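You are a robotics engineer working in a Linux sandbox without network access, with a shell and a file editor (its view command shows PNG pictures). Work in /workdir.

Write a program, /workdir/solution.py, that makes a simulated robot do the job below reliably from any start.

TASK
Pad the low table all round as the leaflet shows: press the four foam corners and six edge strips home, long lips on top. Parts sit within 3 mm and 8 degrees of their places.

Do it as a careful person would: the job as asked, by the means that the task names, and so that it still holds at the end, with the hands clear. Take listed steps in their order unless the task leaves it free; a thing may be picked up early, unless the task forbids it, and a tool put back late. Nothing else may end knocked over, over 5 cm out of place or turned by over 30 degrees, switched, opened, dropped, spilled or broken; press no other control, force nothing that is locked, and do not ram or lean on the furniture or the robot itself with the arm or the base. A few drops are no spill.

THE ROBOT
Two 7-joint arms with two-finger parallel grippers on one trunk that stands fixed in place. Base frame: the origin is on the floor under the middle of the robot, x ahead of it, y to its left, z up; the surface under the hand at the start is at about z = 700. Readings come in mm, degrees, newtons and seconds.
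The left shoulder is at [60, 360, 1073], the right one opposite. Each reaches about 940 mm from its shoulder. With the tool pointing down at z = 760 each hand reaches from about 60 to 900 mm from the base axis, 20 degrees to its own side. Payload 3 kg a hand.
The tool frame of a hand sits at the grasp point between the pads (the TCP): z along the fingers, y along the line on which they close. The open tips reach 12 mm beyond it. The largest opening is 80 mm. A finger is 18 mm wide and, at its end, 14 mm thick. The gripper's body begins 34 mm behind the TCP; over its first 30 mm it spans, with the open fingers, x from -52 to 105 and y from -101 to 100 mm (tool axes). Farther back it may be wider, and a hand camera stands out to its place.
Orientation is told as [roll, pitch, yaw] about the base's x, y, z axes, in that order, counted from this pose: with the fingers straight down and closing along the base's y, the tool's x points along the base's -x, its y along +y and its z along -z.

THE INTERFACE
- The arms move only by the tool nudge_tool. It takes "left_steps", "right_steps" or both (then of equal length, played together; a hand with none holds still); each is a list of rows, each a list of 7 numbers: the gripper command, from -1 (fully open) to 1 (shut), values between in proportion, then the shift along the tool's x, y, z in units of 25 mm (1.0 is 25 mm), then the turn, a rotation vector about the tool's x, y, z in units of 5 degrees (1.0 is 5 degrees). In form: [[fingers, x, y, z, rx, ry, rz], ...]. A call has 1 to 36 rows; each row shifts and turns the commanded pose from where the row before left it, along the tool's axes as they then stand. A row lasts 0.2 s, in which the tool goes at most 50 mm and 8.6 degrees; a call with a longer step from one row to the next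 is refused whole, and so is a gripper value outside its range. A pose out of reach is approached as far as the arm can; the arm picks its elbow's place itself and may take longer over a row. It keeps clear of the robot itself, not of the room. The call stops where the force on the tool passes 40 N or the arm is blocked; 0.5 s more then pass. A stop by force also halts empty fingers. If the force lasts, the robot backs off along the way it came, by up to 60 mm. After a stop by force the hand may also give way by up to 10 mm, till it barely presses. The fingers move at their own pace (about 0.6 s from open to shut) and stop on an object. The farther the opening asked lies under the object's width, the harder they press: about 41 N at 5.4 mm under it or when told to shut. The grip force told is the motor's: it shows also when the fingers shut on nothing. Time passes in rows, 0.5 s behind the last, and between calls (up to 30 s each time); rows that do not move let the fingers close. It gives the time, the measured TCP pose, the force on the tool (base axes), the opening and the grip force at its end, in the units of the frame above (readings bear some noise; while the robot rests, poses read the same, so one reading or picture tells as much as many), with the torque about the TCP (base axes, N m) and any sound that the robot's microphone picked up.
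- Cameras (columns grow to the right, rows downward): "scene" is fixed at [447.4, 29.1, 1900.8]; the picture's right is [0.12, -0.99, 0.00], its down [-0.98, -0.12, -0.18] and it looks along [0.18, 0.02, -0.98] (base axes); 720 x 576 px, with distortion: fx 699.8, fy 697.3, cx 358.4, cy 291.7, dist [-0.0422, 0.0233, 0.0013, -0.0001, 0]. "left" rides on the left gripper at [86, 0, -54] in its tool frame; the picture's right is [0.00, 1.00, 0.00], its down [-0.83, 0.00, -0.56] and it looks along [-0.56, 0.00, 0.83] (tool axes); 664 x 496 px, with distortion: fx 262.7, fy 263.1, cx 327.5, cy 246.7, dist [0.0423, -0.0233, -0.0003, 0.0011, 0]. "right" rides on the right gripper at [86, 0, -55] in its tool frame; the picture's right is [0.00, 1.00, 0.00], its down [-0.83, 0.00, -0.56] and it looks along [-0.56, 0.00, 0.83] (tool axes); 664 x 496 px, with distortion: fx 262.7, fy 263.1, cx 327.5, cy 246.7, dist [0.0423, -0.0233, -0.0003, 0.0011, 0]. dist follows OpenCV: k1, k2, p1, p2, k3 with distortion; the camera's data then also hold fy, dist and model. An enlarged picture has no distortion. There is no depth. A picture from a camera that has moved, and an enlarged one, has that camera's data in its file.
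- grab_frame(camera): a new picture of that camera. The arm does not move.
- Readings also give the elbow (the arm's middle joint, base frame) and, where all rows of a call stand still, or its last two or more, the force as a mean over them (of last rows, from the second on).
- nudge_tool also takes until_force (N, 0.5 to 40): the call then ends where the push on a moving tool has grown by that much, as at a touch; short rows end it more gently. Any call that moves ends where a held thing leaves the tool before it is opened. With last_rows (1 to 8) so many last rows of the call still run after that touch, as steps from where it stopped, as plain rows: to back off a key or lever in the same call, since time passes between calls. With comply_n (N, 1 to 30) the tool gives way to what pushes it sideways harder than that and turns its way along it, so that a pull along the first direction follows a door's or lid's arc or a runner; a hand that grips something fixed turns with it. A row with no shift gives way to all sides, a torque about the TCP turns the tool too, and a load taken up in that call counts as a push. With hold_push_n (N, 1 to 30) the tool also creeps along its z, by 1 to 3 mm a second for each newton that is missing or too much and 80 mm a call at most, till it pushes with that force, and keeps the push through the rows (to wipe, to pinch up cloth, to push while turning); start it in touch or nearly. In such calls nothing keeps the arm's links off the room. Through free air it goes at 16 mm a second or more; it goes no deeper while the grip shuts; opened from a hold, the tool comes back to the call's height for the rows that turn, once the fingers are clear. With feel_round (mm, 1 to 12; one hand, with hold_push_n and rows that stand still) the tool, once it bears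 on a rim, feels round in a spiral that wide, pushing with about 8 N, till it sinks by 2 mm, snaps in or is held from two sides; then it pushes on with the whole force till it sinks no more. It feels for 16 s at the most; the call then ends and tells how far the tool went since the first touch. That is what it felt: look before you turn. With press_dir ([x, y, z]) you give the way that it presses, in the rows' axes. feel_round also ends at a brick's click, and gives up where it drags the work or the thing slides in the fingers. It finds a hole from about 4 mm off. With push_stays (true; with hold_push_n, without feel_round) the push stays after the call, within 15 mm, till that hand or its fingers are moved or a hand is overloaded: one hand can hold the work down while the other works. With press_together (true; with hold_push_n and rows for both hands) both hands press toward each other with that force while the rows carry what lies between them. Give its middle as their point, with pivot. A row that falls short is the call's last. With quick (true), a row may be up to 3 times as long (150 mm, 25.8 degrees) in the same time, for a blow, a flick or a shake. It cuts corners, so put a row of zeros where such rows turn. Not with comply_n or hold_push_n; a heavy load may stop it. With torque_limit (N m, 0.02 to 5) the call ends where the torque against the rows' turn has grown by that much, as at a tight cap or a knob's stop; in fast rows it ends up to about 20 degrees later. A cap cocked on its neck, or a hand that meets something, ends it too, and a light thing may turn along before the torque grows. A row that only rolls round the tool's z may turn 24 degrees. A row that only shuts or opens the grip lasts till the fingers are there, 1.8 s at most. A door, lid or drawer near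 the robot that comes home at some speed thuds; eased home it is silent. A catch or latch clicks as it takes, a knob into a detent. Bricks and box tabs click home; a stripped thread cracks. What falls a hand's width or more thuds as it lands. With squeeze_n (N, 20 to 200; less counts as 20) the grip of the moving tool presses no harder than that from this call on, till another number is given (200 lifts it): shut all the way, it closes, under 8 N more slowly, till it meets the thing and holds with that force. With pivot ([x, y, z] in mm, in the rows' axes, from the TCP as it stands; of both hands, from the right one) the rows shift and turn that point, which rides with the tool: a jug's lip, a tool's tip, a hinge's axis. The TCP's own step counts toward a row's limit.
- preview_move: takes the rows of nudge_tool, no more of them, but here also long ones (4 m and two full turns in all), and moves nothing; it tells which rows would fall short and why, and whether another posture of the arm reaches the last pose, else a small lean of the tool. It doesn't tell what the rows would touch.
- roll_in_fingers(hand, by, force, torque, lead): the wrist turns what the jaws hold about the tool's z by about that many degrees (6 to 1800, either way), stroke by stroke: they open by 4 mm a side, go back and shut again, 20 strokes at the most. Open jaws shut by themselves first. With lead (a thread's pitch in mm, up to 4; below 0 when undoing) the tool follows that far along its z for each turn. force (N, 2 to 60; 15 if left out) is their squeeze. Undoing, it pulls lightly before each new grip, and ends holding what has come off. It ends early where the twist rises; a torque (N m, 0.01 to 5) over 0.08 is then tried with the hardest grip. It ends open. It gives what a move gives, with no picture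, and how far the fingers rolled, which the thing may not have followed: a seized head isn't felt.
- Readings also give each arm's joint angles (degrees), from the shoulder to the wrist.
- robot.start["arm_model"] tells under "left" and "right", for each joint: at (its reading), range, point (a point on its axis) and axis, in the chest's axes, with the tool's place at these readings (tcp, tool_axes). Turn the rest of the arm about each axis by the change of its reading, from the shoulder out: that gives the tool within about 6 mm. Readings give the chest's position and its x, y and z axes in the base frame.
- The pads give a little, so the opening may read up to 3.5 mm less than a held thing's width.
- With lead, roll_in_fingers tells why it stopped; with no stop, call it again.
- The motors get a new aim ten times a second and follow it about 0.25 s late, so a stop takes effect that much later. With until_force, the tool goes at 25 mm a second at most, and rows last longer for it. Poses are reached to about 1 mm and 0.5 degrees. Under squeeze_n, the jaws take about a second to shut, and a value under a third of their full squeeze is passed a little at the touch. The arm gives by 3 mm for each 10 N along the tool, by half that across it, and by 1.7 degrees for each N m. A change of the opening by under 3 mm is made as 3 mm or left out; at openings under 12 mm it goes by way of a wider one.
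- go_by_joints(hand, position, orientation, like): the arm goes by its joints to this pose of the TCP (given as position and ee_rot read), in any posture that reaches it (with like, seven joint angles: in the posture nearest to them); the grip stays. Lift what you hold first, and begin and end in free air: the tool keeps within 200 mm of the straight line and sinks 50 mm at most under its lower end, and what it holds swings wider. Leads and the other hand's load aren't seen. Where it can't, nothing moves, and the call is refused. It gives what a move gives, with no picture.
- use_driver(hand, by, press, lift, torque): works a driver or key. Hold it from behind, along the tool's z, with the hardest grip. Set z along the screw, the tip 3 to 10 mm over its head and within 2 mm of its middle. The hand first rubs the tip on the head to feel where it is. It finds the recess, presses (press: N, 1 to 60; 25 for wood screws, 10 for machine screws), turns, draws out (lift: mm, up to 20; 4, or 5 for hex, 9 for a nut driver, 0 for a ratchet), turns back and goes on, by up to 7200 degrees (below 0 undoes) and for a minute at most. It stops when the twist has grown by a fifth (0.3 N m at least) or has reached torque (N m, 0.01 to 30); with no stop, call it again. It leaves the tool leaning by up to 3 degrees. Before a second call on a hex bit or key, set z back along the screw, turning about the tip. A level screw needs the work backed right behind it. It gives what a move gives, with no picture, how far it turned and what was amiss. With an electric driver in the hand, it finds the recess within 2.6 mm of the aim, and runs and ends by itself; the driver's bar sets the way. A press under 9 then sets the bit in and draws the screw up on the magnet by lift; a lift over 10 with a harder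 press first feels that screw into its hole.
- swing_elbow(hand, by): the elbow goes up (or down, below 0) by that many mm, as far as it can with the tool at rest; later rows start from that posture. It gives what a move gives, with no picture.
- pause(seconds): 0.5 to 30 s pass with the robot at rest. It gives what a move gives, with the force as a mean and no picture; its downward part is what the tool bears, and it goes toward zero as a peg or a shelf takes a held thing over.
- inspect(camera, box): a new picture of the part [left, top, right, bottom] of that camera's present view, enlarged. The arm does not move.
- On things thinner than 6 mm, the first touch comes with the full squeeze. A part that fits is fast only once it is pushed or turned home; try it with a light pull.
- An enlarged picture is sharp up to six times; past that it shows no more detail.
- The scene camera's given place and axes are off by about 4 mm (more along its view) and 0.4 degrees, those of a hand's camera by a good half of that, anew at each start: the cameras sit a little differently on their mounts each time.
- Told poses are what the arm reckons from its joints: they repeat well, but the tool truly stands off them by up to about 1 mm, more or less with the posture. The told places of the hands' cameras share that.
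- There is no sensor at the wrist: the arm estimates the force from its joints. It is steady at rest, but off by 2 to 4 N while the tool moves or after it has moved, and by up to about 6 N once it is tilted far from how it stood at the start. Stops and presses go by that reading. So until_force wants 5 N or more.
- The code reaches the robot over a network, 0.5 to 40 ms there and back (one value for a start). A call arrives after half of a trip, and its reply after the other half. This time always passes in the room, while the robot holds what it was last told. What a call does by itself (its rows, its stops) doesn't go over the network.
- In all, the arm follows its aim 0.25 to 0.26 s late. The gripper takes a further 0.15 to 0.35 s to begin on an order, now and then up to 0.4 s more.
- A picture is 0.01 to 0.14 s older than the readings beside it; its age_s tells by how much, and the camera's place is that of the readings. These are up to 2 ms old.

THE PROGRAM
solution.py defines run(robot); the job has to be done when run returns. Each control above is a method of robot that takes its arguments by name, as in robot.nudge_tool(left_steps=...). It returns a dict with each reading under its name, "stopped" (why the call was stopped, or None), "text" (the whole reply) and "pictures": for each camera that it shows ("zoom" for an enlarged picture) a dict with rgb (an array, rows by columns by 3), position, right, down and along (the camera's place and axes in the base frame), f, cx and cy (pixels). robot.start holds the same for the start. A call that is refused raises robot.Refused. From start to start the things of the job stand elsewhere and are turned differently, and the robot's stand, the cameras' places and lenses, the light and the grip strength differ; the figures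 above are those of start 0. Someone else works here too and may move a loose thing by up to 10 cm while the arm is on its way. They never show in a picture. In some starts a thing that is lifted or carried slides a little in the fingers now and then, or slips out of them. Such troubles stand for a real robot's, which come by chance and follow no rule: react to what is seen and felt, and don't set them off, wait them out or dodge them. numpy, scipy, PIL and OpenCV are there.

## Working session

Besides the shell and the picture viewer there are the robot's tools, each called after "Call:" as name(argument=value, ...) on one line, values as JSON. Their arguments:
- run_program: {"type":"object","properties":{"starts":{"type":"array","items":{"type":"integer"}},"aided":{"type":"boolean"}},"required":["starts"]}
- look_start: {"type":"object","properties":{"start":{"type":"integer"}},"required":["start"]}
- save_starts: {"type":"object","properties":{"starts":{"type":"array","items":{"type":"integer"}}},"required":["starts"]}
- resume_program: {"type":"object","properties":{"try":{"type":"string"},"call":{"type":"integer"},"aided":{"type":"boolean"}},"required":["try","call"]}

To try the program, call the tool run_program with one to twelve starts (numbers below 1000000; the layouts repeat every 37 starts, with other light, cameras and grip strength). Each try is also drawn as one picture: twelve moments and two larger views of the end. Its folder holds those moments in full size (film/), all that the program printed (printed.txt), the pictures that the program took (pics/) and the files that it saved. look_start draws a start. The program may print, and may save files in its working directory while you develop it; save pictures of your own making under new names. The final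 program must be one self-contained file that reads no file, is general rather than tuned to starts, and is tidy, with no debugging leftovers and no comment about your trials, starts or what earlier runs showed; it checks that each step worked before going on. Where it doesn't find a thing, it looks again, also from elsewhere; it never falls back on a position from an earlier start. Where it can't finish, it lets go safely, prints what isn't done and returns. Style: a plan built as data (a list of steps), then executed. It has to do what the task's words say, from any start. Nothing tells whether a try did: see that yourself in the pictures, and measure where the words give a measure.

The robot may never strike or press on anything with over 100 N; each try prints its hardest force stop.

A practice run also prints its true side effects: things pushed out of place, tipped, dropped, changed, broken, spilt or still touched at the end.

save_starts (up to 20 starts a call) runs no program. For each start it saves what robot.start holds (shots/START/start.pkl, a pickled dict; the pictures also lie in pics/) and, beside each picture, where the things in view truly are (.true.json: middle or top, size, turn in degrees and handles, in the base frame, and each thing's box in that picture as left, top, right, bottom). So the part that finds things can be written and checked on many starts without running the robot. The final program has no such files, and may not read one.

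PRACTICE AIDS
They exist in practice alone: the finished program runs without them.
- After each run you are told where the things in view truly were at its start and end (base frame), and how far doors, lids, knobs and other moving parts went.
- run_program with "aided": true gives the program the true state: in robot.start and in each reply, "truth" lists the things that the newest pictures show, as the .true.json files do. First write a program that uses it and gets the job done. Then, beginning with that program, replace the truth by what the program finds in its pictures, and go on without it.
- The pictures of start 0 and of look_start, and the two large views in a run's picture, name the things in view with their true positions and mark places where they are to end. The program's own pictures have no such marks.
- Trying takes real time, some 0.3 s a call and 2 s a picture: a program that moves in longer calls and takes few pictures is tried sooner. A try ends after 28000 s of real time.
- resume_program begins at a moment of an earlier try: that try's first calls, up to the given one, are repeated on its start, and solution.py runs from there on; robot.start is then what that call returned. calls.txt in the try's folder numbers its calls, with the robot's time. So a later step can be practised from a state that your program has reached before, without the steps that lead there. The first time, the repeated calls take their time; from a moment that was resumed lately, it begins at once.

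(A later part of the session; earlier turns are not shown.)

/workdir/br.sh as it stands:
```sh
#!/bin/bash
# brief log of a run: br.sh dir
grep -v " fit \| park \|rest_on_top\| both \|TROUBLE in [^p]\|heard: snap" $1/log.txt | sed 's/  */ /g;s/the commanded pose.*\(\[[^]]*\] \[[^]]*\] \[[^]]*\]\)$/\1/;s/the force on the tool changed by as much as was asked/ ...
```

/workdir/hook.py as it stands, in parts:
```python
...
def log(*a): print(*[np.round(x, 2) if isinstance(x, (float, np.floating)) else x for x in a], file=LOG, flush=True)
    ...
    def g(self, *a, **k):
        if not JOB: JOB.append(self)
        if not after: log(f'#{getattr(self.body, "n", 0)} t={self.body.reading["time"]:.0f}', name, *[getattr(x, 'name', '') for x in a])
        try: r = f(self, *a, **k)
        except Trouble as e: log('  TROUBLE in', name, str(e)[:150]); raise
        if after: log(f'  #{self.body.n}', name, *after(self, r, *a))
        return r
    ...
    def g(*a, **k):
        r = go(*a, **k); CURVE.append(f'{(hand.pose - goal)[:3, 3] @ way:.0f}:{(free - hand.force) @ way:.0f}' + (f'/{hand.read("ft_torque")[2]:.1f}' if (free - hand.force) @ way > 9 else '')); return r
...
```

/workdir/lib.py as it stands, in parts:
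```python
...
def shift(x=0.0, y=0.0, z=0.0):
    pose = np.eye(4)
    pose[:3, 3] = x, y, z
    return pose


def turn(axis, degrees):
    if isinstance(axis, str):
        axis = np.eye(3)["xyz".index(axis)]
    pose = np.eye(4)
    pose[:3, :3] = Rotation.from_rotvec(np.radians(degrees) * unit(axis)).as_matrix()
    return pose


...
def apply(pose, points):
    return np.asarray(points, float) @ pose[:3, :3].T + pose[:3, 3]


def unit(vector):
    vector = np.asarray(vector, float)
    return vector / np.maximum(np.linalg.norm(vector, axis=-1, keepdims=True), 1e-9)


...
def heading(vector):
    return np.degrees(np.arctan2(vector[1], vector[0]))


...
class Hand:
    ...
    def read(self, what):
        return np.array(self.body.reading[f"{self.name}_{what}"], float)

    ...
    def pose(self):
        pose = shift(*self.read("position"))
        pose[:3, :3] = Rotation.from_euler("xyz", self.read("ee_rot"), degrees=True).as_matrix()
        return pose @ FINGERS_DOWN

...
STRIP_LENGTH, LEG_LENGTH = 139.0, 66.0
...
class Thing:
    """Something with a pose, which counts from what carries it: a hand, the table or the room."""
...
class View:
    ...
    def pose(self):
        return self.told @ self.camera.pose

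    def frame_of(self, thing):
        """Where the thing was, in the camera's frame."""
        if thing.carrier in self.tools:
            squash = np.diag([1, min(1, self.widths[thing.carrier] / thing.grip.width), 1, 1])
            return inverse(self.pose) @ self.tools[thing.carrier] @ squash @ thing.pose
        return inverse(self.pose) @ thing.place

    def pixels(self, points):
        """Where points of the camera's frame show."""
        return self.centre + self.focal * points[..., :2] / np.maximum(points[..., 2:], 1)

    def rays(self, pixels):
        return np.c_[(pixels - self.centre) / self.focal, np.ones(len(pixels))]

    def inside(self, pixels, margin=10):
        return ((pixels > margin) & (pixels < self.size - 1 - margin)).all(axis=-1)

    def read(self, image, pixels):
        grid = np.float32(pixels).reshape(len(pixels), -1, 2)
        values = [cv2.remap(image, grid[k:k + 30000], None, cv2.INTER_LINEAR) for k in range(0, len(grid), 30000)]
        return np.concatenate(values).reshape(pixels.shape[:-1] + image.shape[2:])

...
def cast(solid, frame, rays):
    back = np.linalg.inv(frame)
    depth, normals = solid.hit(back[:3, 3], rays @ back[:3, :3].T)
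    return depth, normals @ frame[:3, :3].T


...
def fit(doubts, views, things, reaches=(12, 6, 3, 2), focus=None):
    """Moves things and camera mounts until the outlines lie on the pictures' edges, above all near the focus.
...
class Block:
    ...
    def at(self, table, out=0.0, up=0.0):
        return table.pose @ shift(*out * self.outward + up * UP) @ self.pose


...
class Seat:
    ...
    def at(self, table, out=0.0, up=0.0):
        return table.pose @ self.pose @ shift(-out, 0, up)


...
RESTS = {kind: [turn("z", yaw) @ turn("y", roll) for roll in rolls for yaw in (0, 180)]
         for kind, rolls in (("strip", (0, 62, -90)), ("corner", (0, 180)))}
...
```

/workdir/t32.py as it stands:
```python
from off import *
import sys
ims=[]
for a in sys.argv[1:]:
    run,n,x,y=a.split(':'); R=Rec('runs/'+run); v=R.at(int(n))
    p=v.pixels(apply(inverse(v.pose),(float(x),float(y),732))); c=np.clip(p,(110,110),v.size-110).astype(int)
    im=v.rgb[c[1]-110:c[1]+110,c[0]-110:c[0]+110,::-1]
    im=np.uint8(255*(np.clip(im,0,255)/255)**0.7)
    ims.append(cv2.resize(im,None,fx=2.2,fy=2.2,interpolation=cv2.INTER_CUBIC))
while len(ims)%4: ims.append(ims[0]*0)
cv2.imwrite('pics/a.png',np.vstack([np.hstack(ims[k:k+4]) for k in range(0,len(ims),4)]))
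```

View /workdir/pics/a.png

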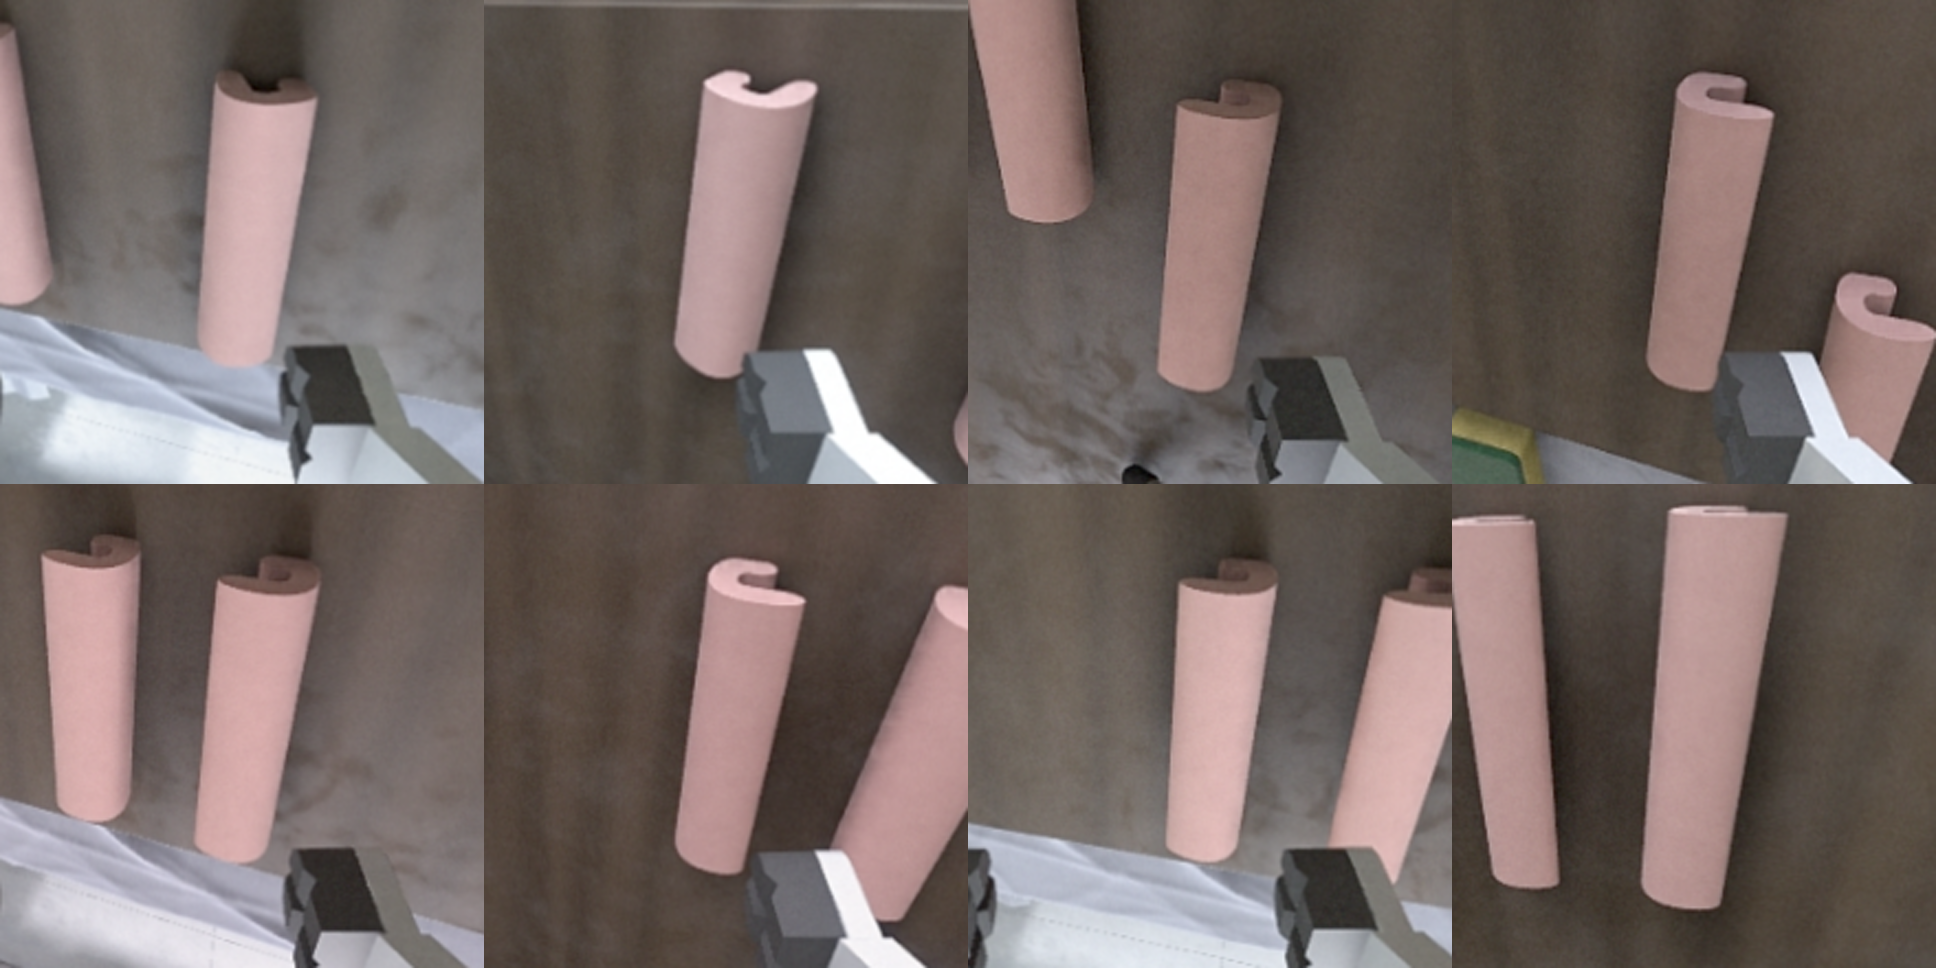

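```bash
cd /workdir; cat > t33.py <<'E'
from off import *
import re,sys,time
np.set_printoptions(precision=2,suppress=True,linewidth=200)
def misfit(view, guard, pixels, colours):
    normals = cast(guard.solid, view.frame_of(guard), view.rays(pixels))
    normals = np.where(np.isfinite(normals[0])[:,None], normals[1], 0)
    faces = np.unique(np.round(2 * normals), axis=0, return_inverse=True)[1].ravel()
    means = np.array([np.bincount(faces, channel) for channel in colours.T]).T / np.bincount(faces)[:, None]
    return ((colours - means[faces]) ** 2).mean()
def score(view, guards, things):
    g0=guards[0]; fr=view.frame_of(g0)
    ends=apply(fr,[(0,s*STRIP_LENGTH/2,0) for s in (1,-1)]); end=ends[np.linalg.norm(ends,axis=1).argmin()]
    sgn=1 if (end==ends[0]).all() else -1
    slant=-sgn*fr[:3,1]@unit(end)
    r=26*view.focal[0]/end[2]; g=np.mgrid[-r:r:41j,-r:r:41j].reshape(2,-1).T; g=g[np.linalg.norm(g,axis=1)<r]
    px=view.pixels(end)+g; px=px[view.inside(px,2)]
    col=np.log(view.read(view.rgb,px)+10)
    return np.array([min(misfit(view,Thing('strip',g.pose@shift(y=d)),px,col) for d in np.arange(-4.5,5,1.5)) for g in guards])/col.var(axis=0).mean(),slant
for run in sys.argv[1:]:
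    R=Rec(run); L=open(run+'/log.txt').read().splitlines(); n0=None
    for l in L:
        m=re.match(r'\s*#(\d+) choose \w+ \[(.*?)\]',l)
        if m: n0,p=int(m[1]),np.array(m[2].split(),float)
        m=re.match(r'\s*#(\d+) examine',l)
        if m:
            for n in [k for k in R.R if n0<k<=int(m[1])]:
                v=R.at(n); g=R.guard(p)
                if g.kind!='strip': continue
                R.room.guards.remove(g); level=shift(*g.pose[:3,3])@turn('z',heading(g.pose[:,1])-90); G=[];S=[]
                for rest in RESTS['strip']:
                    h=Thing('strip',level@rest); S.append(fit({h:(12,12,12,4,4,12)},[v],R.room.things+[h],(8,4,2))[0]); G.append(h)
                sc,sl=score(v,G,R.room.things); o=np.sort(sc)
                print(run[-7:],n,np.argmax(S),np.array(S),'|',sc.argmin(),sc,f'ratio {o[1]/o[0]:.2f} slant {sl:.2f}',flush=True)
E
(python3 t33.py runs/030_start{12,4,16,23,10} runs/029_start22 > o1.txt 2>&1 & python3 t33.py runs/030_start{32,8,30,22,36} > o2.txt 2>&1; wait); cat o1.txt o2.txt
```

```text
start12 146 0 [1.   0.81 0.82 0.89 0.74 0.79] | 0 [0.12 0.23 0.15 0.16 0.18 0.18] ratio 1.27 slant 0.39
start12 173 3 [0.9  0.82 0.87 0.92 0.77 0.76] | 0 [0.42 0.51 0.48 0.46 0.61 0.67] ratio 1.10 slant 0.39
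start12 175 0 [0.98 0.88 0.72 0.91 0.81 0.8 ] | 0 [0.31 0.38 0.48 0.47 0.49 0.5 ] ratio 1.21 slant 0.29
start12 248 0 [0.97 0.8  0.81 0.89 0.77 0.79] | 2 [0.21 0.25 0.2  0.21 0.23 0.24] ratio 1.01 slant 0.40
start12 452 0 [0.99 0.71 0.91 0.79 0.73 0.83] | 0 [0.09 0.32 0.18 0.18 0.17 0.15] ratio 1.63 slant 0.17
start12 454 0 [0.99 0.84 0.64 0.75 0.77 0.82] | 3 [0.13 0.19 0.12 0.1  0.13 0.13] ratio 1.14 slant 0.21
start12 511 0 [0.99 0.78 0.85 0.86 0.78 0.77] | 3 [0.16 0.22 0.14 0.13 0.21 0.2 ] ratio 1.09 slant 0.38
start12 566 0 [0.95 0.79 0.83 0.83 0.73 0.77] | 2 [0.18 0.25 0.14 0.15 0.27 0.24] ratio 1.03 slant 0.42
start12 574 3 [0.82 0.77 0.85 0.85 0.67 0.73] | 2 [0.36 0.26 0.21 0.26 0.29 0.27] ratio 1.27 slant 0.46
start12 576 2 [0.69 0.67 0.99 0.83 0.76 0.82] | 2 [0.46 0.52 0.07 0.22 0.28 0.29] ratio 3.11 slant 0.52
_start4 137 0 [1.   0.88 0.89 0.74 0.84 0.83] | 0 [0.07 0.15 0.12 0.11 0.12 0.1 ] ratio 1.44 slant 0.08
_start4 145 0 [0.93 0.76 0.83 0.87 0.74 0.74] | 3 [0.14 0.21 0.15 0.12 0.22 0.19] ratio 1.11 slant 0.41
_start4 147 0 [1.   0.8  0.62 0.75 0.8  0.79] | 0 [0.07 0.29 0.3  0.3  0.27 0.16] ratio 2.18 slant 0.39
start16 155 0 [0.96 0.82 0.83 0.84 0.74 0.8 ] | 0 [0.12 0.22 0.14 0.13 0.18 0.17] ratio 1.13 slant 0.38
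start16 213 0 [0.99 0.82 0.89 0.86 0.77 0.8 ] | 0 [0.07 0.35 0.31 0.31 0.25 0.23] ratio 3.18 slant 0.29
start16 240 0 [0.89 0.84 0.79 0.81 0.75 0.73] | 3 [0.12 0.22 0.12 0.11 0.15 0.15] ratio 1.06 slant 0.32
start16 242 0 [1.   0.73 0.77 0.73 0.82 0.8 ] | 0 [0.08 0.27 0.33 0.23 0.23 0.18] ratio 2.26 slant 0.28
start16 461 0 [0.99 0.82 0.87 0.85 0.73 0.81] | 0 [0.06 0.35 0.33 0.29 0.24 0.2 ] ratio 3.10 slant 0.29
start16 517 0 [0.98 0.78 0.77 0.84 0.73 0.78] | 0 [0.06 0.49 0.35 0.48 0.35 0.29] ratio 4.66 slant 0.48
start16 525 0 [0.93 0.79 0.79 0.85 0.76 0.74] | 2 [0.18 0.23 0.13 0.13 0.26 0.23] ratio 1.02 slant 0.41
start16 527 0 [1.   0.84 0.73 0.88 0.8  0.81] | 0 [0.07 0.3  0.4  0.41 0.3  0.17] ratio 2.47 slant 0.39
start23 136 0 [0.87 0.77 0.85 0.8  0.72 0.77] | 3 [0.17 0.23 0.12 0.12 0.17 0.16] ratio 1.06 slant 0.42
start23 138 0 [0.98 0.92 0.62 0.68 0.87 0.89] | 5 [0.08 0.1  0.09 0.09 0.11 0.08] ratio 1.07 slant 0.05
start10 147 0 [0.97 0.81 0.79 0.88 0.76 0.79] | 2 [0.15 0.24 0.12 0.12 0.19 0.18] ratio 1.02 slant 0.42
start10 171 0 [0.94 0.8  0.8  0.85 0.77 0.79] | 3 [0.14 0.2  0.14 0.11 0.18 0.17] ratio 1.21 slant 0.41
start10 226 0 [0.89 0.8  0.83 0.86 0.74 0.78] | 3 [0.18 0.21 0.14 0.13 0.21 0.18] ratio 1.12 slant 0.43
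start10 234 5 [0.8  0.78 0.78 0.72 0.82 0.95] | 5 [0.25 0.32 0.22 0.21 0.22 0.15] ratio 1.40 slant 0.43
start22 140 0 [0.98 0.81 0.84 0.82 0.78 0.79] | 0 [0.09 0.41 0.31 0.39 0.29 0.26] ratio 2.99 slant 0.40
start22 199 0 [0.99 0.8  0.83 0.84 0.79 0.79] | 0 [0.08 0.46 0.47 0.43 0.31 0.29] ratio 3.49 slant 0.40
start22 386 0 [0.88 0.78 0.85 0.81 0.76 0.79] | 0 [0.7  0.7  0.73 0.71 0.73 0.73] ratio 1.00 slant 0.42
start22 388 0 [1.   0.82 0.6  0.83 0.79 0.8 ] | 0 [0.07 0.32 0.31 0.41 0.28 0.16] ratio 2.39 slant 0.40
start22 440 0 [0.98 0.8  0.83 0.88 0.74 0.81] | 0 [0.13 0.18 0.13 0.14 0.19 0.18] ratio 1.00 slant 0.41
start22 504 0 [1.   0.8  0.82 0.89 0.78 0.83] | 0 [0.06 0.38 0.28 0.37 0.28 0.23] ratio 3.99 slant 0.40
start22 561 3 [0.86 0.69 0.86 0.89 0.73 0.73] | 3 [0.18 0.31 0.19 0.16 0.19 0.18] ratio 1.11 slant 0.35
start32 154 0 [0.95 0.77 0.83 0.87 0.71 0.74] | 0 [0.12 0.24 0.15 0.15 0.19 0.2 ] ratio 1.25 slant 0.39
start32 182 2 [0.91 0.85 0.94 0.84 0.76 0.78] | 0 [0.28 0.37 0.36 0.44 0.51 0.56] ratio 1.27 slant 0.42
start32 284 0 [0.9  0.82 0.85 0.87 0.72 0.79] | 3 [0.18 0.25 0.2  0.17 0.23 0.23] ratio 1.09 slant 0.39
start32 292 0 [0.97 0.82 0.9  0.84 0.75 0.8 ] | 0 [0.1  0.36 0.31 0.29 0.26 0.22] ratio 2.14 slant 0.29
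start32 301 0 [1.   0.82 0.88 0.88 0.79 0.8 ] | 0 [0.07 0.4  0.27 0.34 0.28 0.24] ratio 3.24 slant 0.31
start32 501 0 [0.89 0.82 0.83 0.86 0.71 0.72] | 2 [0.21 0.28 0.18 0.2  0.28 0.23] ratio 1.12 slant 0.41
start32 503 0 [1.   0.8  0.65 0.73 0.82 0.81] | 0 [0.08 0.32 0.31 0.34 0.27 0.18] ratio 2.34 slant 0.38
start32 529 0 [0.99 0.8  0.81 0.9  0.79 0.8 ] | 0 [0.26 0.49 0.3  0.32 0.61 0.48] ratio 1.16 slant 0.38
start32 587 0 [0.92 0.78 0.85 0.85 0.75 0.75] | 0 [0.12 0.24 0.15 0.14 0.23 0.18] ratio 1.10 slant 0.42
start32 658 0 [0.88 0.8  0.84 0.85 0.74 0.76] | 2 [0.19 0.32 0.15 0.15 0.26 0.23] ratio 1.02 slant 0.41
start32 688 0 [0.91 0.78 0.82 0.83 0.74 0.77] | 2 [0.19 0.26 0.17 0.17 0.27 0.24] ratio 1.00 slant 0.40
start32 715 0 [0.99 0.83 0.79 0.85 0.81 0.81] | 2 [0.29 0.37 0.25 0.25 0.55 0.46] ratio 1.02 slant 0.37
_start8 214 0 [0.99 0.68 0.88 0.76 0.78 0.79] | 0 [0.09 0.31 0.17 0.17 0.19 0.16] ratio 1.81 slant 0.17
_start8 276 0 [1.   0.8  0.84 0.86 0.79 0.79] | 0 [0.06 0.4  0.38 0.37 0.29 0.24] ratio 3.86 slant 0.39
_start8 447 0 [1.   0.82 0.88 0.87 0.79 0.79] | 0 [0.08 0.41 0.23 0.27 0.27 0.24] ratio 2.95 slant 0.28
_start8 496 0 [0.98 0.79 0.79 0.84 0.77 0.8 ] | 3 [0.15 0.25 0.15 0.14 0.26 0.22] ratio 1.11 slant 0.40
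_start8 520 0 [0.96 0.8  0.92 0.87 0.73 0.81] | 0 [0.16 0.46 0.34 0.33 0.34 0.29] ratio 1.80 slant 0.38
_start8 576 0 [0.98 0.78 0.82 0.85 0.72 0.78] | 0 [0.07 0.38 0.23 0.26 0.24 0.2 ] ratio 2.90 slant 0.28
_start8 631 0 [0.99 0.8  0.86 0.84 0.74 0.78] | 0 [0.07 0.4  0.25 0.36 0.27 0.23] ratio 3.16 slant 0.41
start30 140 0 [0.97 0.79 0.85 0.87 0.75 0.8 ] | 0 [0.14 0.23 0.15 0.14 0.2  0.2 ] ratio 1.02 slant 0.40
start30 186 0 [0.95 0.82 0.83 0.86 0.76 0.75] | 2 [0.2  0.23 0.16 0.16 0.22 0.23] ratio 1.02 slant 0.41
start30 438 0 [0.93 0.76 0.83 0.85 0.77 0.75] | 3 [0.22 0.26 0.19 0.17 0.27 0.24] ratio 1.09 slant 0.40
start30 440 0 [1.   0.83 0.67 0.66 0.8  0.82] | 0 [0.08 0.3  0.28 0.28 0.27 0.17] ratio 2.09 slant 0.38
start30 498 0 [0.97 0.79 0.82 0.85 0.74 0.78] | 3 [0.15 0.22 0.15 0.11 0.22 0.19] ratio 1.30 slant 0.41
start30 561 0 [0.87 0.78 0.8  0.85 0.73 0.74] | 3 [0.2  0.18 0.18 0.15 0.28 0.25] ratio 1.15 slant 0.42
start30 622 0 [0.95 0.81 0.85 0.83 0.8  0.77] | 3 [0.21 0.25 0.17 0.16 0.27 0.25] ratio 1.10 slant 0.39
start22 134 0 [0.98 0.9  0.88 0.72 0.79 0.86] | 0 [0.1  0.14 0.15 0.13 0.15 0.13] ratio 1.30 slant 0.07
start22 136 0 [0.99 0.8  0.63 0.82 0.78 0.82] | 0 [0.13 0.2  0.15 0.15 0.21 0.19] ratio 1.16 slant 0.40
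start22 195 0 [0.99 0.81 0.84 0.85 0.77 0.75] | 0 [0.06 0.46 0.34 0.43 0.32 0.29] ratio 4.52 slant 0.41
start22 373 3 [0.87 0.84 0.88 0.92 0.78 0.78] | 3 [0.19 0.23 0.19 0.16 0.2  0.2 ] ratio 1.16 slant 0.26
start22 375 0 [0.99 0.76 0.58 0.72 0.81 0.78] | 0 [0.08 0.32 0.32 0.36 0.3  0.18] ratio 2.26 slant 0.41
start22 434 0 [0.93 0.79 0.83 0.86 0.74 0.74] | 0 [0.13 0.24 0.16 0.14 0.24 0.21] ratio 1.06 slant 0.41
start22 497 0 [1.   0.8  0.81 0.86 0.78 0.79] | 0 [0.06 0.42 0.4  0.36 0.28 0.24] ratio 3.88 slant 0.40
start22 544 3 [0.88 0.81 0.81 0.89 0.73 0.79] | 3 [0.18 0.25 0.17 0.15 0.17 0.17] ratio 1.10 slant 0.35
start36 155 0 [0.95 0.78 0.87 0.78 0.74 0.78] | 3 [0.22 0.28 0.18 0.17 0.29 0.21] ratio 1.10 slant 0.39
start36 183 5 [0.89 0.88 0.89 0.86 0.88 0.97] | 2 [0.38 0.28 0.2  0.25 0.37 0.3 ] ratio 1.22 slant -0.00
start36 185 5 [0.78 0.8  0.56 0.76 0.83 0.91] | 3 [0.3  0.31 0.2  0.16 0.26 0.21] ratio 1.21 slant 0.32
```

```bash
cd /workdir; grep examine runs/030_start10/log.txt | tail -1;  W=150 ./br.sh runs/030_start36 | tail -22 | head -12; python3 t32.py 030_start10:234:754:-118 030_start36:183:817:393 030_start36:185:817:393 030_start36:187:817:393; grep -h "examine" runs/030*/log.txt | grep -o "tilt [0-9.]*/[0-9]*" | cut -d/ -f2 | sort -n | uniq -c | tr '\n' ' '
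```

```text
  #234 examine False err [ 1.7 -1.9  0.6] dyaw -0.0 tilt 91.4/176 0.8 0.78 0.78 0.72 0.82 0.95
 #168 stopped in row 7 (left hand): the held thing left the tool; ['heard: thud'] [0.6, -1.4, 1.8] [1.3, -2.0, 1.0]
 TROUBLE in pad stopped in row 7 (left hand): the held thing left the tool; the commanded pose is now the measured one
#171 t=261 recover
#175 t=265 search
#179 t=273 pad one strip first long side
 #181 by joints [-15.6 -5.2 0. 123.3 0. 62. -80.6] 279.5
 #181 choose left [816.2 392.8 727. ] grip 4 
 #185 examine True err [-1.3 -0.8 -6.3] dyaw 0.0 tilt 0.9/175 0.86 0.8 0.66 0.49 0.8 0.92
 #189 stopped in row 8 (left hand): touch; [] [1.3, 0.1, 0.4] [0.0, -0.7, -0.4]
 TROUBLE in pad the fingers do not get round the strip
#189 t=303 recover
#189 t=303 search
      1 26       1 85       3 88       1 89      82 90       1 175       1 176 Traceback (most recent call last):
  File "/workdir/t32.py", line 5, in <module>
    run,n,x,y=a.split(':'); R=Rec('runs/'+run); v=R.at(int(n))
                                                  ~~~~^^^^^^^^
  File "/workdir/off.py", line 55, in at
    v=s.view(n); T=s.R[n]['things']; room=s.room
  File "/workdir/off.py", line 51, in view
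    r=s.R[n]; s.b.reading=r['reading']; h=s.H[r['hand']]
      ~~~^^^
KeyError: 187
```

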